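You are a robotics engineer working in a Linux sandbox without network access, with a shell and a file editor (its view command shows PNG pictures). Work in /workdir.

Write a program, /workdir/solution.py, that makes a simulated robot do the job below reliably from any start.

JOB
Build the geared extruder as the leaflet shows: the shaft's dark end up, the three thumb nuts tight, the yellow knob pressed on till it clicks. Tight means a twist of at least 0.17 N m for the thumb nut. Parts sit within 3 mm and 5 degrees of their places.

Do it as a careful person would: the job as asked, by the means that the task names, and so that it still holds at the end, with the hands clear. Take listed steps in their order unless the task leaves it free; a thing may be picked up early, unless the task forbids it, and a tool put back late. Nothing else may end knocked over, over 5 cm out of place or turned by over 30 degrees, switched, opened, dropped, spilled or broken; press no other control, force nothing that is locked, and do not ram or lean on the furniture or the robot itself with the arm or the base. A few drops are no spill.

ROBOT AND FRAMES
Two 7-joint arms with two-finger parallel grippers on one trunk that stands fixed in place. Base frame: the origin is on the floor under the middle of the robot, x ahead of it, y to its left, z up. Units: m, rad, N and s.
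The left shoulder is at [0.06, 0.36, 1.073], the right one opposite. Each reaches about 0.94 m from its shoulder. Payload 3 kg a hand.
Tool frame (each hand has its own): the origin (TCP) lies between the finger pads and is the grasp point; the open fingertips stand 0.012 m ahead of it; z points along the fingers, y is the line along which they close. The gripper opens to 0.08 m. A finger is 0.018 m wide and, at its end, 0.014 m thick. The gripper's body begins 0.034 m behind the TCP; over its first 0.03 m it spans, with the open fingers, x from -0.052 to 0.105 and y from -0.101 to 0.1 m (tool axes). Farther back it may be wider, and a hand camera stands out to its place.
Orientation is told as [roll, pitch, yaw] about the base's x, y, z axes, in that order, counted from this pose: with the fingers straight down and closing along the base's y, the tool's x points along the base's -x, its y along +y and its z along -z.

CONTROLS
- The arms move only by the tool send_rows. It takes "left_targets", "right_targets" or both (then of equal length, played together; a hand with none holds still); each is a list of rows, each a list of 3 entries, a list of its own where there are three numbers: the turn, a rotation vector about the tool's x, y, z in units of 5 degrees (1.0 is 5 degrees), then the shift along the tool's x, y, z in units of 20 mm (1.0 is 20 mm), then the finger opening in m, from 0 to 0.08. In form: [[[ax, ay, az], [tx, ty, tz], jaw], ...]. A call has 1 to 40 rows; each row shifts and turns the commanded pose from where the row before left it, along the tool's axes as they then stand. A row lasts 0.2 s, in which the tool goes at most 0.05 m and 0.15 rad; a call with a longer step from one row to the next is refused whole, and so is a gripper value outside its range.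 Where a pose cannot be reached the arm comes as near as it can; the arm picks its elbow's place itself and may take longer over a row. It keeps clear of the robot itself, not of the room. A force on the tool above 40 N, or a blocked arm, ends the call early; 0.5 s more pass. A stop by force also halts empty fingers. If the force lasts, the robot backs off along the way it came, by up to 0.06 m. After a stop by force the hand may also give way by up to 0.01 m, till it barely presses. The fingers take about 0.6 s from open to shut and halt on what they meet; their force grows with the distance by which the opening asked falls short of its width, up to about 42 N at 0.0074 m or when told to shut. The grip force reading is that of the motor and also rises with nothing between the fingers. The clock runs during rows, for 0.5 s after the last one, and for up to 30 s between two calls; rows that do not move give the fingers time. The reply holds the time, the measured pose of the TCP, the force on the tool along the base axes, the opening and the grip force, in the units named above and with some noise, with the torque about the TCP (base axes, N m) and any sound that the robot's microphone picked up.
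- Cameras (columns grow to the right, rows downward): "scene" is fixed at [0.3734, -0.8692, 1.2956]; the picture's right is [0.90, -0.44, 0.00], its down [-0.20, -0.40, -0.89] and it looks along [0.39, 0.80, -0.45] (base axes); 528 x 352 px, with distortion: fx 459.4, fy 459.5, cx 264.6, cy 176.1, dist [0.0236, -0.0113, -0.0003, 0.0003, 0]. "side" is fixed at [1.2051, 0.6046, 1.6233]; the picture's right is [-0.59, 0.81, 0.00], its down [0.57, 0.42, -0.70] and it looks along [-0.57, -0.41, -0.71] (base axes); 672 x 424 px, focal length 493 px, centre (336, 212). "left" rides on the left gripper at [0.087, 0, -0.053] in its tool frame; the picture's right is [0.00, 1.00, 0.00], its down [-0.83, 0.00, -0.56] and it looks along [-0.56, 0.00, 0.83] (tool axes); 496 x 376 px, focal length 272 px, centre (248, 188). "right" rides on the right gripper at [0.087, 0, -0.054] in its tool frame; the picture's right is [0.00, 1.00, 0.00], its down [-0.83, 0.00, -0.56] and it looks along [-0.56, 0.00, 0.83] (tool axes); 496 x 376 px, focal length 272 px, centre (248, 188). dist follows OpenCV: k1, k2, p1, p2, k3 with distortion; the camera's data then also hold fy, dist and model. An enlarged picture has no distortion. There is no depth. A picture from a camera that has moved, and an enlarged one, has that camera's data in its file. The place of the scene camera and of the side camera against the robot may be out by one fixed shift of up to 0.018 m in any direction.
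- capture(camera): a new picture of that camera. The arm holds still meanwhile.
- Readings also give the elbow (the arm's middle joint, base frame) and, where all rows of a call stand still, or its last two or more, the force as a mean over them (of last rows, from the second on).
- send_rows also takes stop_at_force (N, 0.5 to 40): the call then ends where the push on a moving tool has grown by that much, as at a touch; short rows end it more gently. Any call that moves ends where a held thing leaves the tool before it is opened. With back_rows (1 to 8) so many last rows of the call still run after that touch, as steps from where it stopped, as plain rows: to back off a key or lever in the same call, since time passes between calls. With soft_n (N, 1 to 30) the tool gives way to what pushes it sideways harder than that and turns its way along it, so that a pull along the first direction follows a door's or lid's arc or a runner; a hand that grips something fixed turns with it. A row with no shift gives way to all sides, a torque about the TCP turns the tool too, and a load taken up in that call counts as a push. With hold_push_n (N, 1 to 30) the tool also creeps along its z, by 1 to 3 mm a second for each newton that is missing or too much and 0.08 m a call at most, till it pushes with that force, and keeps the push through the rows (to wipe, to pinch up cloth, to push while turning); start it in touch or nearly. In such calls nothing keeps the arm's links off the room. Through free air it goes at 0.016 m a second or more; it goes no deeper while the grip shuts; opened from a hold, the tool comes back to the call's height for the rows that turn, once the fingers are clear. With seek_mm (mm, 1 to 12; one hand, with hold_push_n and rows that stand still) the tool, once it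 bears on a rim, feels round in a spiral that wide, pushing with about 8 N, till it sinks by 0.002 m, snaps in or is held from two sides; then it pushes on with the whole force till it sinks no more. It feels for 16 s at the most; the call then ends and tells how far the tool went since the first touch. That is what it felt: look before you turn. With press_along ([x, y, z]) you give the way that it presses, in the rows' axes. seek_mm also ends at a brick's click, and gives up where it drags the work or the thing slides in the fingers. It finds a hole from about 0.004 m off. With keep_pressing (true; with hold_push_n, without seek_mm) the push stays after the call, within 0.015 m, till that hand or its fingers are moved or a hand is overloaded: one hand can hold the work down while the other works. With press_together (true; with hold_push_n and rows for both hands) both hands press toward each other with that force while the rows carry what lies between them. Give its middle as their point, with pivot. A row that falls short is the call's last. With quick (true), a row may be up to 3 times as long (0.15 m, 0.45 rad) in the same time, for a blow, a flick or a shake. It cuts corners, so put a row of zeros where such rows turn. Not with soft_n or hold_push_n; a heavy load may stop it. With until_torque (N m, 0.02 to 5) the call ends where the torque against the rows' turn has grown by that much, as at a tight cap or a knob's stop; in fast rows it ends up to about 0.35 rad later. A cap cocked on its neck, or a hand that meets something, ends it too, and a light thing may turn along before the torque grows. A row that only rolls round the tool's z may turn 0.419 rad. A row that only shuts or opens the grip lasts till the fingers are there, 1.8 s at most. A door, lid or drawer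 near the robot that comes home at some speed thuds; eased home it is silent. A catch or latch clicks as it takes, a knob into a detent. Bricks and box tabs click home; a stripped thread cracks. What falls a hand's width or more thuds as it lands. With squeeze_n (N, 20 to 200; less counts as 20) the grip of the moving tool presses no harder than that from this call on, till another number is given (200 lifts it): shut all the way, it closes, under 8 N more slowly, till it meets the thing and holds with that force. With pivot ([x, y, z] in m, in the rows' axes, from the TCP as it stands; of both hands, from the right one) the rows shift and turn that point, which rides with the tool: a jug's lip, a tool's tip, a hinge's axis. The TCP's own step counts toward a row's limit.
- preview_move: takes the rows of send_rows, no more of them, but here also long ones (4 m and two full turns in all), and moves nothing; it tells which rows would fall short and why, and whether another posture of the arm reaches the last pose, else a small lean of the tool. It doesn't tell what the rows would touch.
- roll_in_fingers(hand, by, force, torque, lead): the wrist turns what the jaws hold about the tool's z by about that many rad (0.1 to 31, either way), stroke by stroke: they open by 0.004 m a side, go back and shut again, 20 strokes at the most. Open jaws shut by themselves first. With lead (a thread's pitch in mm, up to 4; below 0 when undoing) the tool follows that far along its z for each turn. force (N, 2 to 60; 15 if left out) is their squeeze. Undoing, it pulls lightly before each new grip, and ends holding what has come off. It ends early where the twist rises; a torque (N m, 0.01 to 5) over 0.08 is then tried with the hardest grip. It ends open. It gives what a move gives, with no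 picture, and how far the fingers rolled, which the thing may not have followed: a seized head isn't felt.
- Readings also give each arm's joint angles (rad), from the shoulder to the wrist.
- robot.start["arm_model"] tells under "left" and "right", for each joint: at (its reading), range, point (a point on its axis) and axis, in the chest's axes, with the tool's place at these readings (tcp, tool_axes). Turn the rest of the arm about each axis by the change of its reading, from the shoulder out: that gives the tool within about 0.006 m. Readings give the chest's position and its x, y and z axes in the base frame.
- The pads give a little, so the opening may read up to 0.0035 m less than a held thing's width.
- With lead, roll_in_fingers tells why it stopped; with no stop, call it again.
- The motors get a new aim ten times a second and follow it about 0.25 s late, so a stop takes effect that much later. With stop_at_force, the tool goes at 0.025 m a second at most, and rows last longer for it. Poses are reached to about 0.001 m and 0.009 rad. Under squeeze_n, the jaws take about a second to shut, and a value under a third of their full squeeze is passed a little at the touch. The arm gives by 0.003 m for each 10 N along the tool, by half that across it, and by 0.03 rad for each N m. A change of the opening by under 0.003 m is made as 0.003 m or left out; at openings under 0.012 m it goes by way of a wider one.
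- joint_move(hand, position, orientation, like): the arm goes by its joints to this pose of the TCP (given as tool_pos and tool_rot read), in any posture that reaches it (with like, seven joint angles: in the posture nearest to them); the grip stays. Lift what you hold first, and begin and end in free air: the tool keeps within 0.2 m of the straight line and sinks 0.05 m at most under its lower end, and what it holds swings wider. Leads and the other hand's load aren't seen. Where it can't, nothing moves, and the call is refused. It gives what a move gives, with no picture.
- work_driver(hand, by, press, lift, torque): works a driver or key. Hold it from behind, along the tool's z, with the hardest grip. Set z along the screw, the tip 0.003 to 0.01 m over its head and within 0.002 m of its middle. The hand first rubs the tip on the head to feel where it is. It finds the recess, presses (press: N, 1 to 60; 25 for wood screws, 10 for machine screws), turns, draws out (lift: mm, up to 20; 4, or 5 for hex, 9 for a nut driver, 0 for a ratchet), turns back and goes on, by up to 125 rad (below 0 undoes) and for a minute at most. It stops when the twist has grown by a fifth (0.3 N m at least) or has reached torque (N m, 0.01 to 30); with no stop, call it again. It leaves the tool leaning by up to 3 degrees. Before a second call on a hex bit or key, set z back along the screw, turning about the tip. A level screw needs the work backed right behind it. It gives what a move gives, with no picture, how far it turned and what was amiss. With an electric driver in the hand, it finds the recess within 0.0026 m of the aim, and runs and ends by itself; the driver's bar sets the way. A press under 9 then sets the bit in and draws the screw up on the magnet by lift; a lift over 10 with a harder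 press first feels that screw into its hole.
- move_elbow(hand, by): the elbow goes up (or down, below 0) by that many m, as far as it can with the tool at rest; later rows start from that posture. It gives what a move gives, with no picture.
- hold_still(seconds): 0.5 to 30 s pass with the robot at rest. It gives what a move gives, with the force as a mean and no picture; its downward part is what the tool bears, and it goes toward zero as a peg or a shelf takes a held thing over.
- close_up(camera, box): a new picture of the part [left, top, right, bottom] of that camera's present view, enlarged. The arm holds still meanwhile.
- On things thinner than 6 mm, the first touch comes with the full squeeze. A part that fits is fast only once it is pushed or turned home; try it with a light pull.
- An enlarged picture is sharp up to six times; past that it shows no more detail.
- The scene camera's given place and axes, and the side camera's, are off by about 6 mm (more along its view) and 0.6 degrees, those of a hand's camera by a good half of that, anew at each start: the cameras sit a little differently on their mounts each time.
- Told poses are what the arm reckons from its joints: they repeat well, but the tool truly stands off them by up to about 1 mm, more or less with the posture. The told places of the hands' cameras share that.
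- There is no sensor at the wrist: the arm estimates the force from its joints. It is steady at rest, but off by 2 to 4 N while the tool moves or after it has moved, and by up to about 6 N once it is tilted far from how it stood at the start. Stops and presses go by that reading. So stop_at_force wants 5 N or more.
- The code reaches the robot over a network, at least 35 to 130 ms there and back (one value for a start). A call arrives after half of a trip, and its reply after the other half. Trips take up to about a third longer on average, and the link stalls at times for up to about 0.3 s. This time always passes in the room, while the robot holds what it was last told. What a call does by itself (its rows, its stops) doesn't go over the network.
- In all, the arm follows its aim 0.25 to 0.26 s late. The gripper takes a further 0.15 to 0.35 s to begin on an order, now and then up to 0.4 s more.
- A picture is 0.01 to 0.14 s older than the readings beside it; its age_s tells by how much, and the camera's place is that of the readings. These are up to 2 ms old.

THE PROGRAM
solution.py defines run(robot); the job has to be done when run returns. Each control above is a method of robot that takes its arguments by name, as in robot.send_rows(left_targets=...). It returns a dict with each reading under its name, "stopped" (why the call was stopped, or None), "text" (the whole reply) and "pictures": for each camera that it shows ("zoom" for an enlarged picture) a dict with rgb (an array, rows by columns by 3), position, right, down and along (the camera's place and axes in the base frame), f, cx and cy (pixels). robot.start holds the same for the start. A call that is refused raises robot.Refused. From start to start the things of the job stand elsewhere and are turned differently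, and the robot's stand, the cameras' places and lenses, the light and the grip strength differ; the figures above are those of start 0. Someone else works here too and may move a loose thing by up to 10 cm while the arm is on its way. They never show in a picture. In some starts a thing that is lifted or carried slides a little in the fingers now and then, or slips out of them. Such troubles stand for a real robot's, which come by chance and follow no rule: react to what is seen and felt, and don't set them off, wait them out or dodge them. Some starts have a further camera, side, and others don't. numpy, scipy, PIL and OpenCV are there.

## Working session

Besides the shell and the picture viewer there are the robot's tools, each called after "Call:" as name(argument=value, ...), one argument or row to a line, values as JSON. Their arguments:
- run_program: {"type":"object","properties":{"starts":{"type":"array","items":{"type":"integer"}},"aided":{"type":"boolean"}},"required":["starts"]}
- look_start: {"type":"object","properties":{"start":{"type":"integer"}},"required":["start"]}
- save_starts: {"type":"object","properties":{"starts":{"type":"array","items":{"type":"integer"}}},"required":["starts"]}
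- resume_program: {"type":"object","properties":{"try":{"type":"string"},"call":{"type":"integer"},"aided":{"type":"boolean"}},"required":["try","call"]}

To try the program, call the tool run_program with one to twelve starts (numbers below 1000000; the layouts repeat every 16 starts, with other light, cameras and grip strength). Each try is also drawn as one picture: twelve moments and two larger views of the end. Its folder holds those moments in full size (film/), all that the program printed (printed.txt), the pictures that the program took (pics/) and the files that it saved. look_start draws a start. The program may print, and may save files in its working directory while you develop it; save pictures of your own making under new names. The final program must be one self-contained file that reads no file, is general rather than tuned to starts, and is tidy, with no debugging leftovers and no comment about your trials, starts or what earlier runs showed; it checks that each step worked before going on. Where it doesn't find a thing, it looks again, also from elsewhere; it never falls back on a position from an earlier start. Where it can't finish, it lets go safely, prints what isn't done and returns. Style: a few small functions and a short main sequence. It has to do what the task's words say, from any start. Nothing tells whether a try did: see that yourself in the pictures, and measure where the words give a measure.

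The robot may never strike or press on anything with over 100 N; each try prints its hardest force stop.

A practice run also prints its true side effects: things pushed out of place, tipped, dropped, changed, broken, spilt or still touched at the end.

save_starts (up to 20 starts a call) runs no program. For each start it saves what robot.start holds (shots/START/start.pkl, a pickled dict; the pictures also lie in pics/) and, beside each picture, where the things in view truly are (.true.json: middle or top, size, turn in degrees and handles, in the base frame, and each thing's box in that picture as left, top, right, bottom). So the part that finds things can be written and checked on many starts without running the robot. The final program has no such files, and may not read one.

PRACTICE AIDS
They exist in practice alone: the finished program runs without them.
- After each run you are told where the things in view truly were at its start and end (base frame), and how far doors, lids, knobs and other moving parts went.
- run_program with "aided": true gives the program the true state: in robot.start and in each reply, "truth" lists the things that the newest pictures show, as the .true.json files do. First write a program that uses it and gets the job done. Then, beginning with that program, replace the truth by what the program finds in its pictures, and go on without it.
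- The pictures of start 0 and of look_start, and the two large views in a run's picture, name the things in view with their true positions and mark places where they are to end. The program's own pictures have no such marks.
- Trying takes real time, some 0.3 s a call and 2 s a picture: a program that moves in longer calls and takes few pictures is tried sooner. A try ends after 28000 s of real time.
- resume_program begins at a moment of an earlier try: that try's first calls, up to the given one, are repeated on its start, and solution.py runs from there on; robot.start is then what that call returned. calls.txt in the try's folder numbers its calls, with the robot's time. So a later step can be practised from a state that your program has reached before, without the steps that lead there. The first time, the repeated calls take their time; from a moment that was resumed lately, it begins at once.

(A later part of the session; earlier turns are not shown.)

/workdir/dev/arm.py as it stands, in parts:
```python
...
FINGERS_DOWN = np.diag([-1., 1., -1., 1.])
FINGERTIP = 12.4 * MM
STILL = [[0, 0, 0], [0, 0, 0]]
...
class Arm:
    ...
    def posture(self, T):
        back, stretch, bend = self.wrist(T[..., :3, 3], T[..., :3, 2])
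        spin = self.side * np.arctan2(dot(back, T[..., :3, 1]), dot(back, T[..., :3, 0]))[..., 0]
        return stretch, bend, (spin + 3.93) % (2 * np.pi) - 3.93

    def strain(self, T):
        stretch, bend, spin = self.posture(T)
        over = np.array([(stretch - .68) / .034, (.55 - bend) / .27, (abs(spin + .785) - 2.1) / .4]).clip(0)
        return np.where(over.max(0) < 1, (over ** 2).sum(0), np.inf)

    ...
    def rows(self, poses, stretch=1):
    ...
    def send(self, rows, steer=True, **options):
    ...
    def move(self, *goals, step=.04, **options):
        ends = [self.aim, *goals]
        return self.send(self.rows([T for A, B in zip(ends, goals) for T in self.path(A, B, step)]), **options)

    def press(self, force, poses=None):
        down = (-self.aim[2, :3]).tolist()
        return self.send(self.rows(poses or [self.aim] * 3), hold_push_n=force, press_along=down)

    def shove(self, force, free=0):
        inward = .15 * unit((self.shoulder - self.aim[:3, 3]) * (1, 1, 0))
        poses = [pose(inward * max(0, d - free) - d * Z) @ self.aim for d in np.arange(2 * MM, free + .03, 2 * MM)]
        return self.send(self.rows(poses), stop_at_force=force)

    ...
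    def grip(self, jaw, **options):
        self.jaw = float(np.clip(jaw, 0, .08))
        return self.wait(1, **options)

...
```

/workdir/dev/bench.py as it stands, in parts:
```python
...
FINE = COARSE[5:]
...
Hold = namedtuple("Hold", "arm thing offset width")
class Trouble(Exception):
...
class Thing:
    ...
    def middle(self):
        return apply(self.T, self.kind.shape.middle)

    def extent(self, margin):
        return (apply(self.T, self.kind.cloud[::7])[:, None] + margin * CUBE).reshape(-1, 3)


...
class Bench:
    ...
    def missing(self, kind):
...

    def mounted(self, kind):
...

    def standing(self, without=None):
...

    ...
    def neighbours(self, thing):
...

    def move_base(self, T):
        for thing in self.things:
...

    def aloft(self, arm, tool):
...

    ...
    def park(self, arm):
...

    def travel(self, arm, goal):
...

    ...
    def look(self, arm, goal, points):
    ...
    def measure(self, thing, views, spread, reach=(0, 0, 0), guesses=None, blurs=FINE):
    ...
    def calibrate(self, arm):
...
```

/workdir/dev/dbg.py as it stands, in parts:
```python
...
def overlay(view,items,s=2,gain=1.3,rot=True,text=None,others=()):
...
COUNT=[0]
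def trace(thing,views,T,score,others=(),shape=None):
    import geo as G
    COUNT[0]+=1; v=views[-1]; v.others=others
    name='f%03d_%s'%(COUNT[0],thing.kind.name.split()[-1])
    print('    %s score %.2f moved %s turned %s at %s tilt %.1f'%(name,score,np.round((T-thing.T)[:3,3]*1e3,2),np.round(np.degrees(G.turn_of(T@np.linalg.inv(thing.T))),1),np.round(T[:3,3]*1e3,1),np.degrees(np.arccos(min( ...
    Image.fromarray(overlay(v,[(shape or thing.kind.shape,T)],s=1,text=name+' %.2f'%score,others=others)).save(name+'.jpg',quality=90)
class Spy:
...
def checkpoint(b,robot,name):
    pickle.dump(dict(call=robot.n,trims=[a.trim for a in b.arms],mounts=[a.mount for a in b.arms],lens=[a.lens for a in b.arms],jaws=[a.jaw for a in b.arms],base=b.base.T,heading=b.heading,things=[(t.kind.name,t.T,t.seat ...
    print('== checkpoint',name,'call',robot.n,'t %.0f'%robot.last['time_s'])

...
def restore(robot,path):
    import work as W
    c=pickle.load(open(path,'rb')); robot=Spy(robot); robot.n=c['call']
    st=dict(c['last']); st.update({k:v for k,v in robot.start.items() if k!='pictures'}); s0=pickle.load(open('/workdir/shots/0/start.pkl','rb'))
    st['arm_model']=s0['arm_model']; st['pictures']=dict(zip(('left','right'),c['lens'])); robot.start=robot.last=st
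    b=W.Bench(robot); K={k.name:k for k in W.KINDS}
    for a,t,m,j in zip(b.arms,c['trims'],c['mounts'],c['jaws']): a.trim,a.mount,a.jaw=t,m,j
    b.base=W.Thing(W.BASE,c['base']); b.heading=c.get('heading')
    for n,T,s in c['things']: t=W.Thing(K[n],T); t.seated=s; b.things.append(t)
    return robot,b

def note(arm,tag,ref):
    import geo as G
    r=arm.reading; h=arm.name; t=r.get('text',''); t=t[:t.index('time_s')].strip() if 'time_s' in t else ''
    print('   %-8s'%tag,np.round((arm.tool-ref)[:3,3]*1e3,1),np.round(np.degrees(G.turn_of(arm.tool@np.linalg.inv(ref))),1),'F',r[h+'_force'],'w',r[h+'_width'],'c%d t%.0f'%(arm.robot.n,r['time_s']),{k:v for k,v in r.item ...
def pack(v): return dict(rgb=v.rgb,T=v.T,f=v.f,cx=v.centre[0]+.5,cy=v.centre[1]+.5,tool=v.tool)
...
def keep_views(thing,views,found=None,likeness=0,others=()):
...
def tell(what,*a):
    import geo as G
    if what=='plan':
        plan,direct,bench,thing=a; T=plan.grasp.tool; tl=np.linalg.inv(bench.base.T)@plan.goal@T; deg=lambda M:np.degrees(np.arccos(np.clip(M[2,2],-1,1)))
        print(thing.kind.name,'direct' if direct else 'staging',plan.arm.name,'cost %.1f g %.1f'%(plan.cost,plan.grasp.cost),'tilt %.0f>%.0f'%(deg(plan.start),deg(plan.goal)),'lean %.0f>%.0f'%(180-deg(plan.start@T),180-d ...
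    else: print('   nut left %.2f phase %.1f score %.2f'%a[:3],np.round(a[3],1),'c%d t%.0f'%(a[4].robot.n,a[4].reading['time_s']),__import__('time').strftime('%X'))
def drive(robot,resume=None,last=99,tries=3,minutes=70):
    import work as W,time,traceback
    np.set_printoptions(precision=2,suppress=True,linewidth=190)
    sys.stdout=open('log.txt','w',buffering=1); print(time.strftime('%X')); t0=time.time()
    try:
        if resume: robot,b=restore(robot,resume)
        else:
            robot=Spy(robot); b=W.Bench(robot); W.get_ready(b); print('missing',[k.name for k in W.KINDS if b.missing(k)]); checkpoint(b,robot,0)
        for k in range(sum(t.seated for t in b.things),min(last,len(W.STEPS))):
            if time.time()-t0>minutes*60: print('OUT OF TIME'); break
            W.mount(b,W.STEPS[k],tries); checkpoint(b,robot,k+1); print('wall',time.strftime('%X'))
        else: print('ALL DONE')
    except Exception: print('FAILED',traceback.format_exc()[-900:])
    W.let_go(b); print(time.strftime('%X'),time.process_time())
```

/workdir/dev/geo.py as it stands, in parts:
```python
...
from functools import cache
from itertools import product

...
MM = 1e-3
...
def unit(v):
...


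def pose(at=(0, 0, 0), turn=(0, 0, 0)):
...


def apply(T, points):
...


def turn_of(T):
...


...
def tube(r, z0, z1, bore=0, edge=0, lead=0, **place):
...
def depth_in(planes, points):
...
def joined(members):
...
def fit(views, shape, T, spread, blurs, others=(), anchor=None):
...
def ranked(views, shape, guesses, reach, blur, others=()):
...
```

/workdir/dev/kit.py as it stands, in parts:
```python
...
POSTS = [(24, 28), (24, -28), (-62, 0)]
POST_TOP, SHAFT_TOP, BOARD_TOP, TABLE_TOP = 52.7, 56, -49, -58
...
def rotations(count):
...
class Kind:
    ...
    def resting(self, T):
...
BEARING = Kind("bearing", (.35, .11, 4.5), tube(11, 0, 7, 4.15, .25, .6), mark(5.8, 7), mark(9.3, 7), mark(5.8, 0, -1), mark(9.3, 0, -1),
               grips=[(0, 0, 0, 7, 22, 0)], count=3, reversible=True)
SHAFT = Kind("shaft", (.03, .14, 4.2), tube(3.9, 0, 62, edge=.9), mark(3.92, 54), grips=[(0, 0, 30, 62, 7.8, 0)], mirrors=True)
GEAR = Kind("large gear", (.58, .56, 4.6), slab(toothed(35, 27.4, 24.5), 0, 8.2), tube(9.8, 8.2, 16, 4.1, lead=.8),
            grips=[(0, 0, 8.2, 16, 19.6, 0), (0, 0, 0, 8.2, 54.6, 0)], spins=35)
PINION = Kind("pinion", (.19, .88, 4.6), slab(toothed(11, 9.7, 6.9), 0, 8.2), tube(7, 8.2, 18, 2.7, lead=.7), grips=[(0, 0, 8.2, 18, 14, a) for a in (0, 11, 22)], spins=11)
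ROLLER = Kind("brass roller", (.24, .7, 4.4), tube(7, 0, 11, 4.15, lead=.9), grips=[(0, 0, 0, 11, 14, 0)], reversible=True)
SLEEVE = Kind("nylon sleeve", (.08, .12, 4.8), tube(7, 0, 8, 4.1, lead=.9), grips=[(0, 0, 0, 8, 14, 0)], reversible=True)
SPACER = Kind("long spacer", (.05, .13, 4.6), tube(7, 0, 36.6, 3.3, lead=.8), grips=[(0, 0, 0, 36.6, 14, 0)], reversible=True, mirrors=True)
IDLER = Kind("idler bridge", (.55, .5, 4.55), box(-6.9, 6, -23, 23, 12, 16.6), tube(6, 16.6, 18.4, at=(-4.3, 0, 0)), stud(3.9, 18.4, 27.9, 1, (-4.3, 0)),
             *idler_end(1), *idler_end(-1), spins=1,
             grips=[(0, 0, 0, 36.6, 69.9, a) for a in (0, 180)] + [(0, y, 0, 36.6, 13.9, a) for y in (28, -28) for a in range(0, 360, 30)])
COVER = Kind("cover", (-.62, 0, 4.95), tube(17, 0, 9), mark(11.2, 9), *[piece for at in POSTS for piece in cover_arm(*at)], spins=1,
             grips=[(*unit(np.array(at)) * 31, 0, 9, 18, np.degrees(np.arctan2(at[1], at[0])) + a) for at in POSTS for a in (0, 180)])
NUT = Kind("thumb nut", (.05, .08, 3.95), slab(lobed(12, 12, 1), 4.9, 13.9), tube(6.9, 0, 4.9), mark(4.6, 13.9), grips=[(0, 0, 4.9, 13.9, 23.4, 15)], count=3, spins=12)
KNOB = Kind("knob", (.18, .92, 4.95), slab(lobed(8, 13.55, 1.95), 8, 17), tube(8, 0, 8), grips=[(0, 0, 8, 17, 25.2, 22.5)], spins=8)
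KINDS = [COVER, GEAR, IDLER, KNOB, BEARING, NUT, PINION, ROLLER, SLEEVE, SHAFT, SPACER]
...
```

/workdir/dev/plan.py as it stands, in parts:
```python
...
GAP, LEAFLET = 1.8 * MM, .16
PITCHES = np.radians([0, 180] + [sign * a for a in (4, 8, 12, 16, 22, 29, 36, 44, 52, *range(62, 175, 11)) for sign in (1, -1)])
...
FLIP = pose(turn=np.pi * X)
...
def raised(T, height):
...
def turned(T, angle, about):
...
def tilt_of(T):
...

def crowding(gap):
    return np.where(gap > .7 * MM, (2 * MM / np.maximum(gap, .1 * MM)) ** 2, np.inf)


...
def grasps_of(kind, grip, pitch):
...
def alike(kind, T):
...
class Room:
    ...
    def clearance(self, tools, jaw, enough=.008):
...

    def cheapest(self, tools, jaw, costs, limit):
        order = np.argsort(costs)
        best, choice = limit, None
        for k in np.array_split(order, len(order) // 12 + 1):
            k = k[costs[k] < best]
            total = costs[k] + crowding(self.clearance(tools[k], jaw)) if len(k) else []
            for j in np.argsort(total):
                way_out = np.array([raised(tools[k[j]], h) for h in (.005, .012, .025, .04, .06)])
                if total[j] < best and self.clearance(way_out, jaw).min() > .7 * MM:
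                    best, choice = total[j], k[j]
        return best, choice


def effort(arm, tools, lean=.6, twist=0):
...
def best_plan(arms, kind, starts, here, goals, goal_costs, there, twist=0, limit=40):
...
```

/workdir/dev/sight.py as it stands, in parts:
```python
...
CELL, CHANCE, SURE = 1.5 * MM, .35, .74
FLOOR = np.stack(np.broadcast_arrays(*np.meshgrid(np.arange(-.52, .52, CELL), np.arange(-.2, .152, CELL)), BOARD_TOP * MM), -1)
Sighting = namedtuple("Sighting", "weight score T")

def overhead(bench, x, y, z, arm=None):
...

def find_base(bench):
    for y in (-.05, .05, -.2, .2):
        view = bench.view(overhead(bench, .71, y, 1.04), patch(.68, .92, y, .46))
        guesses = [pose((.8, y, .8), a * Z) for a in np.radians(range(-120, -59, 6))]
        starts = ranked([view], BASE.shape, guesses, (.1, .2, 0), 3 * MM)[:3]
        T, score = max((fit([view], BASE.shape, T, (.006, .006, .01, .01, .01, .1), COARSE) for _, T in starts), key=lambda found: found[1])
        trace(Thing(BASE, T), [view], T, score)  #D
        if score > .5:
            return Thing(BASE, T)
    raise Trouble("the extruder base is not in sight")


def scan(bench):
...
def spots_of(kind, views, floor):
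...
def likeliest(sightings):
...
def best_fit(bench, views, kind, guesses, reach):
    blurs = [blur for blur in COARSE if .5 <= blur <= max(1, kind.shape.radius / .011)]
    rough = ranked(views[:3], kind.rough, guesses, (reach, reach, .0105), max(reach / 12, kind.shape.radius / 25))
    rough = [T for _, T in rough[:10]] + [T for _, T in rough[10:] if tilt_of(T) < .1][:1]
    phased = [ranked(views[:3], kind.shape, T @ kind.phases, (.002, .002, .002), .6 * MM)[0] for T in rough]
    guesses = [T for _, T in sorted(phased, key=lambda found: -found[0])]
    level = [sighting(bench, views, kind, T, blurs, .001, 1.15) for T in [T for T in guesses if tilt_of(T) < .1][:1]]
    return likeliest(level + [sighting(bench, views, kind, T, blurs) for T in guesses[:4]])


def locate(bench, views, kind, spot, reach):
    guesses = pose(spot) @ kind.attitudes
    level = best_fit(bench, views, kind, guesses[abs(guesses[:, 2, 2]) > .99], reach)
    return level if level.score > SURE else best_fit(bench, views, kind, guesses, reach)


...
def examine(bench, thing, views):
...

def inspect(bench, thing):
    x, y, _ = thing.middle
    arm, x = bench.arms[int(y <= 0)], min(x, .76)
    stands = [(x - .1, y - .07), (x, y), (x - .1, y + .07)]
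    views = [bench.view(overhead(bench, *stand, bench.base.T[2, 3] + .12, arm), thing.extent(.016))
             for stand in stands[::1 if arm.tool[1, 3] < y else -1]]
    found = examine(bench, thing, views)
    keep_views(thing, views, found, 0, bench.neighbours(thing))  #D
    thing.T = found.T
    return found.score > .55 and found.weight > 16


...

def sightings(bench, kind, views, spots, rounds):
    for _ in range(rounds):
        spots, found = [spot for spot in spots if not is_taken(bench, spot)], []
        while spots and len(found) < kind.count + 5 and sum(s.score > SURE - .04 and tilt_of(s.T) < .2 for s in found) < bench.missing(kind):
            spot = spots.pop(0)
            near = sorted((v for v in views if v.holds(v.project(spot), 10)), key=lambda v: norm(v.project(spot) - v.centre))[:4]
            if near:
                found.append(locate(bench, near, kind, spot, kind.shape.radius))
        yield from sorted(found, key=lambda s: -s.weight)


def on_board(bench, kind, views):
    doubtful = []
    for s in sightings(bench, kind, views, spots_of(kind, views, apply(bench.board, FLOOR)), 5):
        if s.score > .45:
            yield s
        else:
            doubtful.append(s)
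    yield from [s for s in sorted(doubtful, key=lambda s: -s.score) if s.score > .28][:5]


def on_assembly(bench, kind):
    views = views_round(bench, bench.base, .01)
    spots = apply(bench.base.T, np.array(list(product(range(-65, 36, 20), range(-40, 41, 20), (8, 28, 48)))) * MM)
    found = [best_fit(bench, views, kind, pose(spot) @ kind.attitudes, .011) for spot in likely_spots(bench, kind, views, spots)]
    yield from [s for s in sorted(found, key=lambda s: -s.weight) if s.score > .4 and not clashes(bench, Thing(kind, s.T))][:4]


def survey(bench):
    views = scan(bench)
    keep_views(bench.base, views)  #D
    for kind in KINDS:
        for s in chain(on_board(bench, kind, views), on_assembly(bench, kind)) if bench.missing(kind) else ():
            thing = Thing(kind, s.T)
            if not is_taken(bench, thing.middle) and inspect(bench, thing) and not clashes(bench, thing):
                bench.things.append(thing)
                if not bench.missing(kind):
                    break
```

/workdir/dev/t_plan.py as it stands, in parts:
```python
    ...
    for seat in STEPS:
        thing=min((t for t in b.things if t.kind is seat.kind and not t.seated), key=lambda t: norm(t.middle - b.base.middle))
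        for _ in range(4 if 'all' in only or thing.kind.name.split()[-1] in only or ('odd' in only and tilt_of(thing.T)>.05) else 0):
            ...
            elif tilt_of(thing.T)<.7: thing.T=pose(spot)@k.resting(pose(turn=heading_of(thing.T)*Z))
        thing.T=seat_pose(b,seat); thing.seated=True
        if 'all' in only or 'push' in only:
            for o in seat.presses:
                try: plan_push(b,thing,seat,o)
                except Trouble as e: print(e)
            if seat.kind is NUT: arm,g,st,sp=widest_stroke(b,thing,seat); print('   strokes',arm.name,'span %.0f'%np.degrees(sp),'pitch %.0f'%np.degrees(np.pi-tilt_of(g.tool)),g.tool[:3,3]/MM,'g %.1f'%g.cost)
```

```bash
cd /workdir/dev; python3 - <<'E'
s=open('sight.py').read()
a=s.index('def inspect'); b=s.index('def sightings')
s=s[:a]+'''def views_round(bench, thing):
    x, y, _ = thing.middle
    arm, x = bench.arms[int(y <= 0)], min(x, .76)
    stands = [(x - .1, y - .07), (x, y), (x - .1, y + .07)]
    return [bench.view(overhead(bench, *stand, max(bench.base.T[2, 3] + .12, thing.middle[2] + .13), arm), thing.extent(.016))
            for stand in stands[::1 if arm.tool[1, 3] < y else -1]]


def clashes(bench, thing):
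    core = .3 * thing.middle + .7 * apply(thing.T, thing.kind.cloud)
    inside = [depth_in(t.kind.shape.planes, apply(inv(t.T), core)).max(0) > 0 for t in bench.standing(thing)]
    return np.any(inside, 0).mean() > .6 or any(norm(thing.middle - point) < .01 for point in bench.decoys)


def inspect(bench, thing):
    views = views_round(bench, thing)
    found = examine(bench, thing, views)
    keep_views(thing, views, found, 0, bench.neighbours(thing))  #D
    thing.T = found.T
    return found.score > .52 and found.weight > 12 and not clashes(bench, thing)


def is_taken(bench, point):
    on_floor = point[2] < bench.base.T[2, 3] - .01
    return on_floor and any(norm((apply(t.T, t.kind.cloud) - point)[:, :2], axis=1).min() < .006 for t in bench.standing())


'''+s[b:]
a=s.index('def on_board')
s=s[:a]+'''def on_board(bench, kind, views):
    doubtful = []
    for s in sightings(bench, kind, views, spots_of(kind, views, apply(bench.board, level(-520, 520, -200, 152, BOARD_TOP))), 5):
        if s.score > .45:
            yield s
        else:
            doubtful.append(s)
    yield from [s for s in sorted(doubtful, key=lambda s: -s.score) if s.score > .28][:5]


def on_assembly(bench, kind):
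    views = views_round(bench, bench.base)
    floors = [spots_of(kind, views, apply(bench.base.T, level(-85, 50, -55, 55, z))) for z in (5, 25, 45)]
    yield from (s for s in sightings(bench, kind, views, [*chain(*zip(*floors))], 3) if s.score > .42)


def survey(bench):
    views = scan(bench)
    keep_views(bench.base, views)  #D
    for kind in KINDS:
        for s in chain(on_board(bench, kind, views), on_assembly(bench, kind)) if bench.missing(kind) else ():
            thing = Thing(kind, s.T)
            if not is_taken(bench, thing.middle) and not clashes(bench, thing) and inspect(bench, thing):
                bench.things.append(thing)
                if not bench.missing(kind):
                    break
'''
a=s.index('FLOOR = '); b=s.index('Sighting = ')
s=s[:a]+s[b:]
s=s.replace('''def find_base''','''def level(x0, x1, y0, y1, z):
    return np.stack(np.broadcast_arrays(*np.meshgrid(np.arange(x0, x1, CELL / MM), np.arange(y0, y1, CELL / MM)), z), -1) * MM


def find_base''')
s=s.replace('level = [sighting','upright = [sighting').replace('likeliest(level + ','likeliest(upright + ').replace('    level = best_fit','    upright = best_fit').replace('return level if level.score','return upright if upright.score')
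open('sight.py','w').write(s)
s=open('geo.py').read().replace('from itertools import product','from itertools import chain, product'); open('geo.py','w').write(s)
E
grep -n "level\|FLOOR" sight.py t_scan.py; cat t_scan.py
cat > work.py <<'E'
from sight import *
from dbg import note, tell  #D

Seat = namedtuple("Seat", "kind at entry drops host straddle tight", defaults=(None, None, None))
STEPS = [Seat(BEARING, (0, 0, -6), 0, (4.2,), None, 0),
         Seat(SHAFT, (0, 0, -6), 1, (0,)),
         Seat(GEAR, (0, 0, 1), SHAFT_TOP, (0, 3, 6), SHAFT),
         Seat(PINION, (-35, 0, 1), 21, (0, 2, 4)),
         Seat(ROLLER, (0, 0, 17), SHAFT_TOP, (0, 3, 6, 10), SHAFT),
         Seat(SLEEVE, (0, 0, 28), SHAFT_TOP, (0, 3, 6), SHAFT),
         Seat(SPACER, (-62, 0, 0), POST_TOP, (0, 3, 6)),
         Seat(IDLER, (24, 0, 0), POST_TOP, (0, 3, 6)),
         Seat(BEARING, (19.7, 0, 18.4), 27.9, (7.7,), IDLER, 9.5),
         Seat(COVER, (0, 0, 36.6), POST_TOP, (0, 2, 4)),
         Seat(BEARING, (0, 0, 39.6), SHAFT_TOP, (4,), SHAFT, 10.5, 54.3),
         *[Seat(NUT, (*at, 45.6), POST_TOP, (6,)) for at in POSTS],
         Seat(KNOB, (0, 0, 48.5), SHAFT_TOP, (0,), SHAFT, 0, 51.5)]
THREAD_PITCH, FIRST_TURN, LOBE = MM, np.radians(-55), np.radians(30)
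POKES = np.array([pose(turn=pitch * Y + roll * X) @ FINGERS_DOWN @ pose((8 * MM * np.clip(pitch / .1, -1, 1), 0, -FINGERTIP))
                  for pitch, roll in product(np.radians((0, 2, -2, 4, -4, 7, -7, 10, -10)), np.radians((0, 1.5, -1.5, 3, -3)))])


def nearest(poses, T):
    return poses[np.argmin(norm((poses - T)[:, :3, :3], axis=(1, 2)))]


def heading_of(T):
    return np.arctan2(T[1, 0], T[0, 0])


def sideways(v):
    return v * (1, 1, 0)


def seat_pose(bench, seat):
    spin = 0
    if seat.kind is PINION:
        gear = heading_of(inv(bench.base.T) @ bench.mounted(GEAR).T)
        spin = ((np.pi - gear) * len(GEAR.spins) - np.pi) / len(PINION.spins)
    return bench.base.T @ pose(np.array(seat.at) * MM, spin * Z)


def seat_goals(bench, seat):
    goals = np.vstack([raised(seat_pose(bench, seat) @ seat.kind.spins, h * MM) for h in seat.drops])
    return goals, np.repeat(np.linspace(0, 1.4, len(seat.drops)) ** 2, len(seat.kind.spins)), FIRST_TURN if seat.kind is NUT else 0


def plan_move(bench, thing, T, goals, costs, twist=0):
    here, there = (bench.room(apply(P, thing.kind.shape.middle), thing) for P in (T, goals[0]))
    return best_plan(bench.arms, thing.kind, alike(thing.kind, T), here, goals, costs, there, twist)


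def free_spot(bench, thing):
    spots = apply(bench.board, np.array([(x, -152, TABLE_TOP) for x in range(-200, 201, 10)]) * MM)
    taken = np.vstack([*(apply(t.T, t.kind.cloud) for t in bench.standing(thing)), *bench.decoys])
    space = norm(spots[:, None, :2] - taken[:, :2], axis=2).min(1)
    return spots[np.argmax(np.minimum(space, .06 + thing.kind.shape.radius) - .05 * abs(spots[:, 1] - thing.middle[1]))]


def plan_to_table(bench, thing, spot):
    kind = thing.kind
    top = thing.T[:3, 2] * (np.sign(thing.T[2, 2]) if kind.reversible else 1)
    tilt, squared = np.arccos(np.clip(top[2], -1, 1)), pose(turn=-np.radians(kind.grips[0].heading) * Z)
    leans = {share * kind.tipping: 9 * share ** 2 for share in (.8, .55, .3, 0) if share == 0 or tilt > .3}
    if tilt > 2.1:
        leans.update({lean: 8 + 3 * lean for lean in (1.35, 1.6, 1.72, 1.84)})
    elif tilt > .5 and unit(top[:2])[0] > -.8:
        leans[tilt] = 10
    goals, costs = [], []
    for (lean, cost), side in product(leans.items(), (1, -1)):
        poses = pose(spot) @ rotations(24) @ kind.resting(pose(turn=side * lean * Y) @ squared)
        if cost > 8:
            cost = cost + 8 * (1 + unit(poses[:, :2, 2])[:, 0])
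        elif len(kind.spins) == 1:
            cost = cost + 1 - poses[:, :3, 0] @ bench.base.T[:3, 0]
        goals += list(poses)
        costs += list(cost + np.zeros(24))
    return plan_move(bench, thing, thing.T, np.array(goals), np.array(costs))


def plan_to_fetch(bench, thing, spot):
    points = apply(thing.T, thing.kind.shape.points)
    foot = pose(np.r_[thing.middle[:2], points[:, 2].min()])
    points = apply(inv(foot), points) / MM
    radius, height = norm(points[:, :2], axis=1).max(), points[:, 2].max()
    lump = Kind("lump", (0, 0, 0), tube(radius, 0, height), grips=[(0, 0, 0, .7 * height, 2 * radius, 0)])
    plan = best_plan(bench.arms, lump, foot @ lump.spins, bench.room(thing.middle, thing), pose(spot) @ lump.spins, 0, bench.room(spot, thing))
    if plan:
        inside = inv(plan.start) @ thing.T
        return plan._replace(grasp=plan.grasp._replace(tool=inv(inside) @ plan.grasp.tool), start=thing.T, goal=plan.goal @ inside)


def choose_plan(bench, thing, seat):
    direct = plan_move(bench, thing, thing.T, *seat_goals(bench, seat))
    if direct and direct.cost < 7:
        return direct, True
    spot = free_spot(bench, thing)
    later, first = plan_move(bench, thing, pose(spot, bench.base.T[:3, :3]), *seat_goals(bench, seat)), plan_to_table(bench, thing, spot)
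    print('   costs', [p and round(float(p.cost), 1) for p in (direct, later, first)])  #D
    if direct and not (first and later and later.cost + first.cost / 2 + 2 < direct.cost):
        return direct, True
    first = first or plan_to_fetch(bench, thing, spot)
    if not first:
        raise Trouble("no way to take it")
    return first, False


def best_goal(bench, goals, costs, twist=0, like=None):
    """The goal that the held part is brought to most easily, or None."""
    arm, thing, offset, width = bench.hold
    tools = goals @ inv(offset)
    costs = costs + effort(arm, tools, .55, twist) + (0 if like is None else 4 * norm((tools - like)[:, :3, :3], axis=(1, 2)))
    k = bench.room(goals[0, :3, 3]).cheapest(tools, width + 2 * GAP, costs, 60, .2 * MM)[1]
    return None if k is None else goals[k]


def height_over(arm, goal):
    return (arm.tool - goal)[2, 3]


def glide(arm, goal, careful=(0,), lean=np.zeros(3), force=8):
    poses, left = [], max(1e-6, (arm.aim - goal)[2, 3])
    while left > 0:
        left -= MM if any(-3 * MM < left - h < 5 * MM for h in careful) else 4 * MM
        poses.append(pose((Z + lean) * max(left, 0)) @ goal)
    return arm.send(arm.rows(poses), stop_at_force=force)


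def rise(arm, height, force=20):
    return arm.move(raised(arm.aim, height), step=.004, stop_at_force=force)


def is_held(bench):
    return bench.hold.arm.width > bench.hold.width - .0045


def check_grip(bench):
    if not is_held(bench):
        raise Trouble("it is not in the fingers")


def above(tool, jaw, room):
    heights = np.arange(.04, .13, .015)
    clear = room.clearance(np.array([raised(tool, h) for h in heights]), jaw) > .004
    return raised(tool, max(heights[1:][~clear[:-1]], default=heights[0]))


def pick(bench, thing, plan):
    arm, grasp, room = plan.arm, plan.grasp, bench.room(thing.middle, thing)
    arm.jaw = min(.08, grasp.width + .04)
    views = bench.look(arm, above(plan.start @ grasp.tool, arm.jaw, room), thing.extent(.008))
    T, score = bench.measure(thing, views, (.002, .002, .001, .02, .02, .1), (.006, .006, 0))
    if score < .3:
        raise Trouble("it is not where it was")
    thing.T, thing.seat, start = T, None, nearest(alike(thing.kind, T), plan.start)
    tool = start @ grasp.tool
    jaws = np.minimum(.08, grasp.width + 2 * GAP + np.arange(4) * 2 * MM)
    arm.jaw = float(max(jaws, key=lambda jaw: min(room.clearance(tool[None], jaw)[0], 2 * MM) + jaw / 100))
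    arm.move(raised(tool, max(.03, height_over(arm, tool) - .01)))
    glide(arm, tool)
    note(arm, 'at grasp', tool)  #D
    if height_over(arm, tool) > 2.5 * MM:
        raise Trouble("the fingers cannot get round it")
    miss = apply(inv(arm.tool), tool[:3, 3]) * (1, 0, 1)
    arm.grip(0, squeeze_n=200)
    bench.hold = Hold(arm, thing, pose(miss) @ inv(grasp.tool), np.clip(arm.width + .0035, .0075, grasp.width))
    rise(arm, .02, 25)
    note(arm, 'lifted', tool)  #D
    check_grip(bench)


def check_hold(bench):
    arm, thing, offset, _ = bench.hold
    check_grip(bench)
    thing.T = arm.tool @ offset
    view = bench.view(arm, thing.extent(.008))
    swings = [view.tool @ pose(.008 * Z, angle * Y) @ pose(-.008 * Z) @ offset for angle in np.radians((0, -8, 8, -18, 18))]
    thing.T = swings[0]
    T, score = bench.measure(thing, [view], (.0004, .04), (.0015,) * 3, [raised(T, h * MM) for T in swings for h in range(-9, 7, 3)])
    print('   in hand', (inv(view.tool) @ T - offset)[:3, 3] / MM, np.degrees(turn_of(inv(view.tool) @ T @ inv(offset))))  #D
    if score < .3:
        raise Trouble("it sits badly in the fingers")
    thing.T, bench.hold = T, bench.hold._replace(offset=inv(view.tool) @ T)


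def release(bench, opening=2 * GAP):
    arm, thing, offset, width = bench.hold
    thing.T, bench.hold = arm.tool @ offset, None
    arm.grip(width + opening)
    rise(arm, .03, 15)


def set_down(bench, goal):
    arm, _, offset, _ = bench.hold
    bench.travel(arm, raised(goal, .025) @ inv(offset))
    glide(arm, raised(goal, -.0005) @ inv(offset))
    note(arm, 'set down', goal @ inv(offset))  #D
    check_grip(bench)
    release(bench, .012)


def look_at_base(bench, arm, tool):
    views, base = bench.look(arm, tool, bench.base.extent(.004)), bench.base.T
    fixed = [t for t in bench.things if t.seat and t.kind in (IDLER, COVER)]
    whole = joined([(t.kind.shape, inv(base) @ t.T) for t in [bench.base, *fixed]])
    others = [(t.kind.shape, t.T) for t in bench.standing(bench.base) if t not in fixed and norm(t.middle - bench.base.middle) < .09]
    for reach, turns in ((.005, [0]), (.03, range(-12, 13, 3))):
        start = ranked(views, whole, [base @ pose(turn=np.radians(a) * Z) for a in turns], (reach, reach, 0), max(.6 * MM, reach / 20), others)[0][1]
        T, score = fit(views, whole, start, (.002, .002, .001, .007, .007, .02), FINE, others)
        trace(bench.base, views, T, score, others, whole)  #D
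        if score > .4:
            bench.move_base(T)
            return views
    raise Trouble("the base is not where it was")


def offset_of(bench, host, point):
    """How far a mounted part has carried this point of the base's frame to the side."""
    nominal = apply(inv(pose(np.array(host.seat.at) * MM)), np.array(point) * MM)
    return sideways(apply(host.T, nominal) - apply(bench.base.T, np.array(point) * MM))


def lean_of(bench, seat, views):
    if not seat.host:
        return np.zeros(3)
    host = bench.mounted(seat.host)
    T, score = bench.measure(host, views, (.0002, .03) if seat.host is SHAFT else (.0005, .01))
    host.T = T if score > .35 else host.T
    return offset_of(bench, host, (*seat.at[:2], seat.entry)) / (seat.entry * MM)


def feel_round(arm, depths, axis, wobble):
    centre, turns = arm.aim, np.sqrt(np.arange(1, 29) / 3.5)
    spiral = np.c_[.9 * MM * turns * np.cos(2 * np.pi * turns), .9 * MM * turns * np.sin(2 * np.pi * turns), wobble * np.sin(np.arange(28))]
    arm.press(9)
    for stretch, depth in zip(np.split(spiral, 7), depths):
        note(arm, 'feel', centre)  #D
        if arm.tool[2, 3] < depth:
            return True
        arm.press(6, [pose((x, y, (arm.aim - centre)[2, 3])) @ turned(centre, angle, axis) for x, y, angle in stretch])
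    if arm.tool[2, 3] > depths[-1]:
        arm.move(raised(centre, height_over(arm, centre) + .3 * MM))
        return False
    return True


def slide_down(bench, goal, entry, lean):
    arm, thing, offset, _ = bench.hold
    tool, slack = goal @ inv(offset), np.clip(.55 * entry, .8 * MM, 2 * MM)
    wobble = {PINION: .25, IDLER: .02, COVER: .02}.get(thing.kind, 0)
    for _ in range(4):
        glide(arm, raised(tool, -.4 * MM), (0, entry), lean)
        note(arm, 'slid', tool)  #D
        check_grip(bench)
        depths = np.maximum(arm.tool[2, 3] - 3 * MM, tool[2, 3] + slack * np.array([.6, .6, 1, 1, 1, 1, 1]))
        if arm.tool[2, 3] > depths[0] and not feel_round(arm, depths, goal[:3, 3], wobble):
            return False
        if height_over(arm, tool) < slack:
            return True
        tool = pose(-(Z + lean) * height_over(arm, tool)) @ arm.tool
    return False


def insert(bench, goal, seat):
    arm = bench.hold.arm
    for _ in range(3):
        views = look_at_base(bench, arm, bench.aloft(arm, goal @ inv(bench.hold.offset)))
        lean = lean_of(bench, seat, views)
        check_hold(bench)
        goal = best_goal(bench, *seat_goals(bench, seat), like=arm.aim)
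        if goal is None:
            raise Trouble("it has turned in the fingers")
        height = (inv(bench.base.T) @ goal)[2, 3]
        rest = seat.tight * MM if seat.tight else height
        target = pose((rest - height) * Z + lean * rest) @ goal
        print('   lean', lean * seat.entry, 'drop %.1f' % (height / MM - seat.at[2]))  #D
        arm.move(bench.aloft(arm, pose(lean * (seat.entry * MM - rest)) @ target @ inv(bench.hold.offset)))
        if slide_down(bench, target, seat.entry * MM - rest, lean) or seat.entry == 0:
            return
        if rise(arm, .02, 15) and is_held(bench):
            return
    raise Trouble("it does not slide on")


def fasten(bench, seat):
    arm, thing, offset, _ = bench.hold
    axis = (arm.tool @ offset)[:3, 3]
    if seat.kind is NUT:
        arm.press(4, [turned(arm.tool, a, axis) for a in np.linspace(0, FIRST_TURN, 12)])
        note(arm, 'started', seat_pose(bench, seat) @ inv(offset))  #D
    if seat.tight:
        centre = seat_pose(bench, seat)[:3, 3] + offset_of(bench, bench.mounted(COVER), seat.at)
        arm.move(pose(sideways(centre - axis) * (seat.kind is BEARING)) @ arm.tool)
        arm.shove(27, 9 * MM if seat.kind is BEARING else 0)
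        note(arm, 'shoved', pose(centre - (arm.tool @ offset)[:3, 3]) @ arm.tool)  #D
    release(bench)


def misfit(bench, thing, seat):
    """How far a part stands beside its seat and above it, and its tilt."""
    T = inv(bench.base.T) @ thing.T
    T = T @ pose(thing.kind.height * Z) @ FLIP if thing.kind.reversible and T[2, 2] < 0 else T
    off = T[:3, 3] - np.array(seat.at) * MM
    turn = abs(heading_of(T)) if len(thing.kind.spins) == 1 else 0
    return norm(off[:2]), off[2], max(tilt_of(T), turn)


def is_started(bench, thing, seat):
    beside, proud, tilt = misfit(bench, thing, seat)
    room = (seat.entry - seat.at[2] + 2.5) * MM if seat.straddle is not None or seat.kind is NUT else 2.4 * MM
    return beside < 3.5 * MM and -2.4 * MM < proud < room and tilt < .25


def look_at_seat(bench, thing, seat):
    arm, home = bench.arm, seat_pose(bench, seat)
    arm.jaw = .06
    if not seat.kind.reversible and len(seat.kind.spins) > 1:
        home = home @ pose(turn=heading_of(inv(home) @ thing.T) * Z)
    thing.T, thing.seat = home, seat
    views = look_at_base(bench, arm, bench.aloft(arm, pose(home[:3, 3], arm.aim[:3, :3])))
    guesses = [raised(thing.T, h * MM) for h in np.arange(0, seat.entry - seat.at[2] + 2, 3)]
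    thing.T, score = bench.measure(thing, views, (.001, .001, .003, .05, .05, .1), (.003, .003, .0015), guesses)
    print('   seated at', (inv(bench.base.T) @ thing.T)[:3, 3] / MM - seat.at)  #D
    if score < .35 or not is_started(bench, thing, seat):
        raise Trouble("it is not in its place")
    return misfit(bench, thing, seat)[1]


def plan_push(bench, thing, seat):
    top = raised(seat_pose(bench, seat), thing.kind.height)
    tools = (top @ rotations(48)[:, None] @ POKES).reshape(-1, 4, 4)
    room, rolled = bench.room(top[:3, 3], thing), (tools[:, 2, 1] / .03) ** 2
    options = [(*room.cheapest(raised(tools, 2.5 * MM), seat.straddle * MM, effort(arm, tools, .15) + rolled, 60, .2 * MM), arm) for arm in bench.arms]
    cost, k, arm = min(options, key=lambda option: option[0])
    if k is None:
        raise Trouble("no way to press it")
    print('   push', arm.name, 'cost %.1f' % cost, 'pitch %.0f roll %.1f' % (np.degrees(np.arcsin(tools[k][2, 0])), np.degrees(tools[k][2, 1])), 'stretch %.3f' % arm.posture(tools[k])[0])  #D
    return arm, inv(bench.base.T) @ tools[k]


def push_home(bench, thing, seat, force):
    arm, local = plan_push(bench, thing, seat)
    arm.jaw = .06
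    views = look_at_base(bench, arm, bench.aloft(arm, bench.base.T @ local))
    thing.T = bench.measure(thing, views, (.001, .03))[0]
    host = bench.mounted(IDLER if seat.host is IDLER else COVER) if seat.host else None
    tool = pose(offset_of(bench, host, seat.at) if host else np.zeros(3)) @ bench.base.T @ local
    astray = thing.middle - apply(tool @ inv(local), np.array(seat.at) * MM + thing.kind.shape.middle)
    arm.grip(seat.straddle * MM, squeeze_n=20)
    glide(arm, pose(astray - .5 * MM * Z) @ tool, (0, (seat.entry - seat.at[2]) * MM - thing.kind.height - astray[2]))
    note(arm, 'landed', tool)  #D
    if norm(astray[:2]) > .6 * MM:
        arm.press(7, [pose(-share * sideways(astray)) @ arm.aim for share in (0, 0, .3, .6, .9, 1.2, 1.2, 1)])
        note(arm, 'dragged', tool)  #D
    arm.shove(force, max(0, height_over(arm, tool) - 4 * MM))
    note(arm, 'pushed', tool)  #D
    arm.move(raised(arm.aim, .04), step=.008)


def widest_stroke(bench, thing, seat):
    home, room, best = seat_pose(bench, seat), bench.room(thing.middle, thing), (-np.inf,)
    for pitch, arm in product(PITCHES[abs(PITCHES) < .55], bench.arms):
        deep = [g for g in grasps_of(NUT, NUT.grips[0], pitch) if apply(g.tool, FINGERTIP * Z)[2] < 7 * MM]
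        for grasp in deep[:6]:
            tools = home @ rotations(36) @ grasp.tool
            free = arm.strain(tools) < .6
            if free.any():
                free[free] = room.clearance(tools[free], grasp.width + 8 * MM) > 1.5 * MM
            for last in range(36):
                steps = min(np.argmin(np.r_[np.roll(free, -last), False]) - 1, 23)
                merit = steps - grasp.cost - (pitch / .25) ** 2
                if merit > best[0]:
                    best = merit, arm, grasp, (last + steps) * LOBE / 3, steps * LOBE / 3
    return best[1:]


def stroke(arm, first, axis, angle, jaw):
    sweep = [turned(first, a, axis) for a in np.linspace(0, -angle, int(angle / .28) + 2)]
    for arm.jaw, poses in ((0., sweep[1:]), (jaw, sweep[-2::-1])):
        stopped = arm.send([STILL + [arm.jaw]] + arm.rows(poses, 3), quick=True, squeeze_n=34, steer=False)
        if not arm.jaw and arm.width < NUT.grips[0].width * MM - .0055:
            raise Trouble("the fingers missed the nut")
        if stopped and arm.jaw:
            arm.move(first)


def screw_down(bench, thing, seat):
    arm, grasp, start, span = widest_stroke(bench, thing, seat)
    print('   strokes', arm.name, 'span %.0f' % np.degrees(span), 'pitch %.0f' % np.degrees(np.pi - tilt_of(grasp.tool)), grasp.tool[:3, 3] / MM)  #D
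    arm.jaw, phase = grasp.width + .008, None
    look_at_base(bench, arm, bench.aloft(arm, seat_pose(bench, seat) @ pose(turn=start * Z) @ grasp.tool))
    home = seat_pose(bench, seat)
    for _ in range(60):
        thing.T[:2, 3] = home[:2, 3]
        thing.T, score = bench.measure(thing, [bench.view(arm, thing.extent(.008))], (.0005, .0005, .002, .01, .01, .2), (0, 0, .003))
        left, turn = (thing.T - home)[2, 3], (start - heading_of(inv(home) @ thing.T)) % LOBE
        tell('nut', left / MM, np.degrees(turn), score, (thing.T - home)[:2, 3] / MM, arm)  #D
        if score < .3:
            raise Trouble("the nut is not on its post")
        if phase is not None and np.cos((turn - phase) * 2 * np.pi / LOBE) > .5:
            return rise(arm, .03)
        phase, angle = turn, max(LOBE, (span - turn) // LOBE * LOBE)
        first = home @ pose(turn=(start - turn) * Z) @ grasp.tool
        glide(arm, first)
        arm.aim = first
        for _ in range(int(np.clip(left / THREAD_PITCH * 2 * np.pi / angle, 1, 4)) - 1):
            stroke(arm, first, home[:3, 3], angle, grasp.width + .008)
        stroke(arm, first, home[:3, 3], max(1.5 * LOBE, angle - LOBE / 2), grasp.width + .008)
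    raise Trouble("the nut turns without getting tight")


def finish(bench, thing, seat, clicks):
    proud = look_at_seat(bench, thing, seat)
    if seat.kind is NUT:
        screw_down(bench, thing, seat)
        proud = look_at_seat(bench, thing, seat)
    for force in (28, 33, 37) if seat.straddle is not None else ():
        if proud > MM or seat.kind is KNOB and clicks == sum(arm.clicks for arm in bench.arms):
            push_home(bench, thing, seat, force)
            proud = look_at_seat(bench, thing, seat)
    if proud > 2.4 * MM:
        raise Trouble("it stands %.0f mm proud" % (proud / MM))


def bring(bench, thing, seat):
    for _ in range(5):
        plan, direct = choose_plan(bench, thing, seat)
        tell('plan', plan, direct, bench, thing)  #D
        pick(bench, thing, plan)
        if direct:
            insert(bench, plan.goal, seat)
            return fasten(bench, seat)
        set_down(bench, plan.goal)
        if tilt_of(plan.goal) > .1 and not inspect(bench, thing):
            break
    raise Trouble("it does not come to stand upright")


def put_aside(bench):
    arm, thing, offset, _ = bench.hold
    spot, held = pose(free_spot(bench, thing)), thing.kind.resting(arm.tool @ offset)
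    goals = np.vstack([spot @ rotations(24) @ T for T in (thing.kind.resting(np.eye(4)), held)])
    goal = best_goal(bench, goals, np.repeat((0, 10), 24), like=arm.aim)
    set_down(bench, spot @ held if goal is None else goal)


def let_go(bench):
    if bench.hold and is_held(bench):
        put_aside(bench)
    if bench.hold:
        arm, thing, offset, _ = bench.hold
        thing.T, bench.hold = arm.tool @ offset, None
        thing.T[2, 3] = bench.base.T[2, 3] + BOARD_TOP * MM
    for arm in bench.arms:
        if arm.jaw < arm.width:
            arm.grip(arm.width + .004)


def find_again(bench, thing):
    thing.seat, before = None, thing.middle
    if not inspect(bench, thing):
        return bench.things.remove(thing)
    thing.failures = thing.failures + 1 if norm(thing.middle - before) < .003 else 0
    if thing.failures > 2:
        bench.things.remove(thing)
        bench.decoys.append(thing.middle)


def next_part(bench, seat):
    for _ in range(2):
        if bench.missing(seat.kind):
            survey(bench)
        loose = [t for t in bench.things if t.kind is seat.kind and not t.seat]
        if loose:
            return min(loose, key=lambda t: norm(t.middle - seat_pose(bench, seat)[:3, 3]))
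        bench.decoys.clear()
    raise Trouble("it is not in sight")


def mount(bench, seat, tries=6):
    thing, clicks = None, sum(arm.clicks for arm in bench.arms)
    for _ in range(tries):
        try:
            let_go(bench)
            if thing in bench.things:
                find_again(bench, thing)
            thing = next_part(bench, seat)
            if not is_started(bench, thing, seat):
                bring(bench, thing, seat)
            return finish(bench, thing, seat, clicks)
        except Trouble as trouble:
            print("The %s: %s." % (seat.kind.name, trouble))
    raise Trouble("the %s could not be mounted" % seat.kind.name)


def get_ready(bench):
    bench.base = find_base(bench)
    for arm in bench.arms[::-1]:
        bench.calibrate(arm)
    bench.heading = bench.base.T[:3, :3]
    survey(bench)
E
python3 - <<'E'
def sub(f,a,b):
    s=open(f).read(); assert a in s,(f,a); open(f,'w').write(s.replace(a,b))
sub('plan.py','''def crowding(gap):
    return np.where(gap > .7 * MM, (2 * MM / np.maximum(gap, .1 * MM)) ** 2, np.inf)''','''def crowding(gap, least=.7 * MM):
    return np.where(gap > least, (2 * MM / np.maximum(gap, .5 * MM)) ** 2, np.inf)''')
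sub('plan.py','def cheapest(self, tools, jaw, costs, limit):','def cheapest(self, tools, jaw, costs, limit, least=.7 * MM):')
sub('plan.py','crowding(self.clearance(tools[k], jaw))','crowding(self.clearance(tools[k], jaw), least)')
sub('plan.py','self.clearance(way_out, jaw).min() > .7 * MM','self.clearance(way_out, jaw).min() > least')
sub('dbg.py','(t.kind.name,t.T,t.seated) for t in b.things','(t.kind.name,t.T,t.seat and [s is t.seat for s in __import__("work").STEPS].index(True)+1) for t in b.things')
sub('dbg.py',"for n,T,s in c['things']: t=W.Thing(K[n],T); t.seated=s; b.things.append(t)","""for n,T,s in c['things']:
        t=W.Thing(K[n],T); b.things.append(t)
        if s: t.seat=min((x for x in W.STEPS if x.kind is t.kind),key=lambda x:np.linalg.norm((np.linalg.inv(b.base.T)@T)[:3,3]*1e3-x.at))
    b.arm=min(b.arms,key=lambda a:abs(a.tool[1,3]))""")
sub('dbg.py','sum(t.seated for t in b.things)','sum(bool(t.seat) for t in b.things)')
sub('dbg.py',"'w',r[h+'_width'],'c%d t%.0f'","'w',r[h+'_width'],'g%.0f'%r[h+'_grasp_force'],'c%d t%.0f'")
sub('dbg.py',"    W.let_go(b); print(time.strftime('%X'),time.process_time())","""    try:
        W.let_go(b)
        for a in b.arms: b.park(a)
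    except Exception: print('LETGO',traceback.format_exc()[-500:])
    print(time.strftime('%X'),time.process_time())""")
sub('dbg.py',"def trace(thing,views,T,score,others=(),shape=None):\n    import geo as G\n    COUNT[0]+=1; v=views[-1]; v.others=others","def trace(thing,views,T,score,others=(),shape=None):\n    import geo as G\n    COUNT[0]+=1")
sub('dbg.py',"Image.fromarray(overlay(v,[(shape or thing.kind.shape,T)],s=1,text=name+' %.2f'%score,others=others)).save(name+'.jpg',quality=90)","""Image.fromarray(np.hstack([overlay(v,[(shape or thing.kind.shape,T)],s=1,text=name+' %.2f'%score,others=others) for v in views])).save(name+'.jpg',quality=90)
    if score<.6 or thing.kind.name!='base': pickle.dump(dict(views=[pack(v) for v in views],T0=thing.T,T=T,kind=thing.kind.name,score=score),open(name+'.pkl','wb'))""")
sub('t_plan.py','not t.seated','not t.seat'); sub('t_plan.py','thing.seated=True','thing.seat=seat')
sub('t_plan.py','''            for o in seat.presses:
                try: plan_push(b,thing,seat,o)''','''            if seat.straddle is not None:
                try: plan_push(b,thing,seat)''')
E
df -h /workdir | tail -1; ls /tmp/ref*.pkl | wc -l; timeout 550 python3 t_plan.py push 0 1 3 10 13
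```

```text
sight.py:21:def level(x0, x1, y0, y1, z):
sight.py:151:    for s in sightings(bench, kind, views, spots_of(kind, views, apply(bench.board, level(-520, 520, -200, 152, BOARD_TOP))), 5):
sight.py:161:    floors = [spots_of(kind, views, apply(bench.base.T, level(-85, 50, -55, 55, z))) for z in (5, 25, 45)]
import sys,time,glob
from dbg import *
from work import *
from truthy import *
np.set_printoptions(precision=1,suppress=True,linewidth=170)
def scan_of(s):
    s={1:17,2:18,4:20}.get(s,s)
    c=pickle.load(open(sorted(glob.glob('/workdir/runs/*_start%d/scan.pkl'%s))[-1],'rb'))
    return c['base'],[v for v in map(unpack,c['views']) if abs(v.T[1,3]-c['base'][1,3])<.53]
def mosaic(base,views,res=.0006,z=.749):
    xs=np.arange(.98,.59,-res); ys=np.arange(base[1,3]+.47,base[1,3]-.47,-res); P=np.stack([*np.meshgrid(xs,ys,indexing='ij'),np.full((len(xs),len(ys)),z)],-1)
    out=np.zeros((len(xs),len(ys),3),'u1'); best=np.full(out.shape[:2],-1.)
    for v in views:
        uv=v.project(P).astype('f4'); m=np.minimum(uv,np.array(v.rgb.shape[1::-1])-uv).min(-1)
        k=(m>best)&(m>0); out[k]=cv2.remap(v.rgb,uv,None,cv2.INTER_LINEAR)[k]; best[k]=m[k]
    return out
if __name__=='__main__':
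    tile([mosaic(*scan_of(int(s))) for s in sys.argv[1:]],cols=1)
/dev/vda        252G  4.0G   78G   5% /
16
layout 0 [795. -15. 798.]
   push right cost 2.9 pitch -7 roll -1.5 stretch 0.712
   push right cost 4.8 pitch -4 roll 0.0 stretch 0.713
   push right cost 3.4 pitch -7 roll 0.0 stretch 0.706
   strokes right span 100 pitch 16 [-3.3 -0.9 17.3] g 0.9
   strokes right span 230 pitch 0 [ 0.   0.  15.3] g 0.8
   strokes left span 150 pitch 12 [-2.5 -0.7 16.9] g 0.9
   push right cost 1.4 pitch -7 roll 0.0 stretch 0.706
layout 1 [ 795. -115.  798.]
   push right cost 0.4 pitch 0 roll 0.0 stretch 0.689
   push right cost 3.9 pitch -4 roll 0.0 stretch 0.677
   push right cost 2.0 pitch 0 roll 0.0 stretch 0.687
   strokes right span 160 pitch 4 [-0.8 -0.2 15.9] g 0.9
   strokes right span 230 pitch 0 [ 0.   0.  15.3] g 0.8
   strokes right span 160 pitch 8 [-1.7 -0.4 16.4] g 0.9
   push right cost 0.1 pitch -2 roll 0.0 stretch 0.682
layout 3 [795.  85. 798.]
   push left cost 0.6 pitch 0 roll 0.0 stretch 0.699
   push left cost 4.1 pitch -4 roll 0.0 stretch 0.696
   push left cost 2.2 pitch -2 roll 0.0 stretch 0.692
   strokes left span 110 pitch 16 [-3.3 -0.9 17.3] g 0.9
   strokes left span 230 pitch 0 [ 0.   0.  15.3] g 0.8
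   strokes left span 230 pitch 0 [ 0.   0.  15.3] g 0.8
   push left cost 0.3 pitch -2 roll 0.0 stretch 0.692
layout 10 [795. -65. 798.]
   push right cost 0.9 pitch 0 roll 0.0 stretch 0.706
   push right cost 4.0 pitch -4 roll 0.0 stretch 0.694
   push right cost 2.5 pitch -2 roll 0.0 stretch 0.701
   strokes right span 130 pitch 12 [-2.5 -0.7 16.9] g 0.9
   strokes right span 230 pitch 0 [ 0.   0.  15.3] g 0.8
   strokes left span 120 pitch 16 [-3.3 -0.9 17.3] g 0.9
   push right cost 0.5 pitch -4 roll 0.0 stretch 0.694
layout 13 [795.  35. 798.]
   push left cost 2.1 pitch 0 roll 1.5 stretch 0.713
   push left cost 5.0 pitch -10 roll 0.0 stretch 0.697
   push left cost 2.8 pitch -4 roll 0.0 stretch 0.706
   strokes left span 80 pitch 22 [-2.1 -0.6 17.8] g 1.0
   strokes left span 230 pitch 0 [ 0.   0.  15.3] g 0.8
   strokes left span 230 pitch 0 [ 0.   0.  15.3] g 0.8
   push left cost 1.0 pitch -4 roll 0.0 stretch 0.706
```

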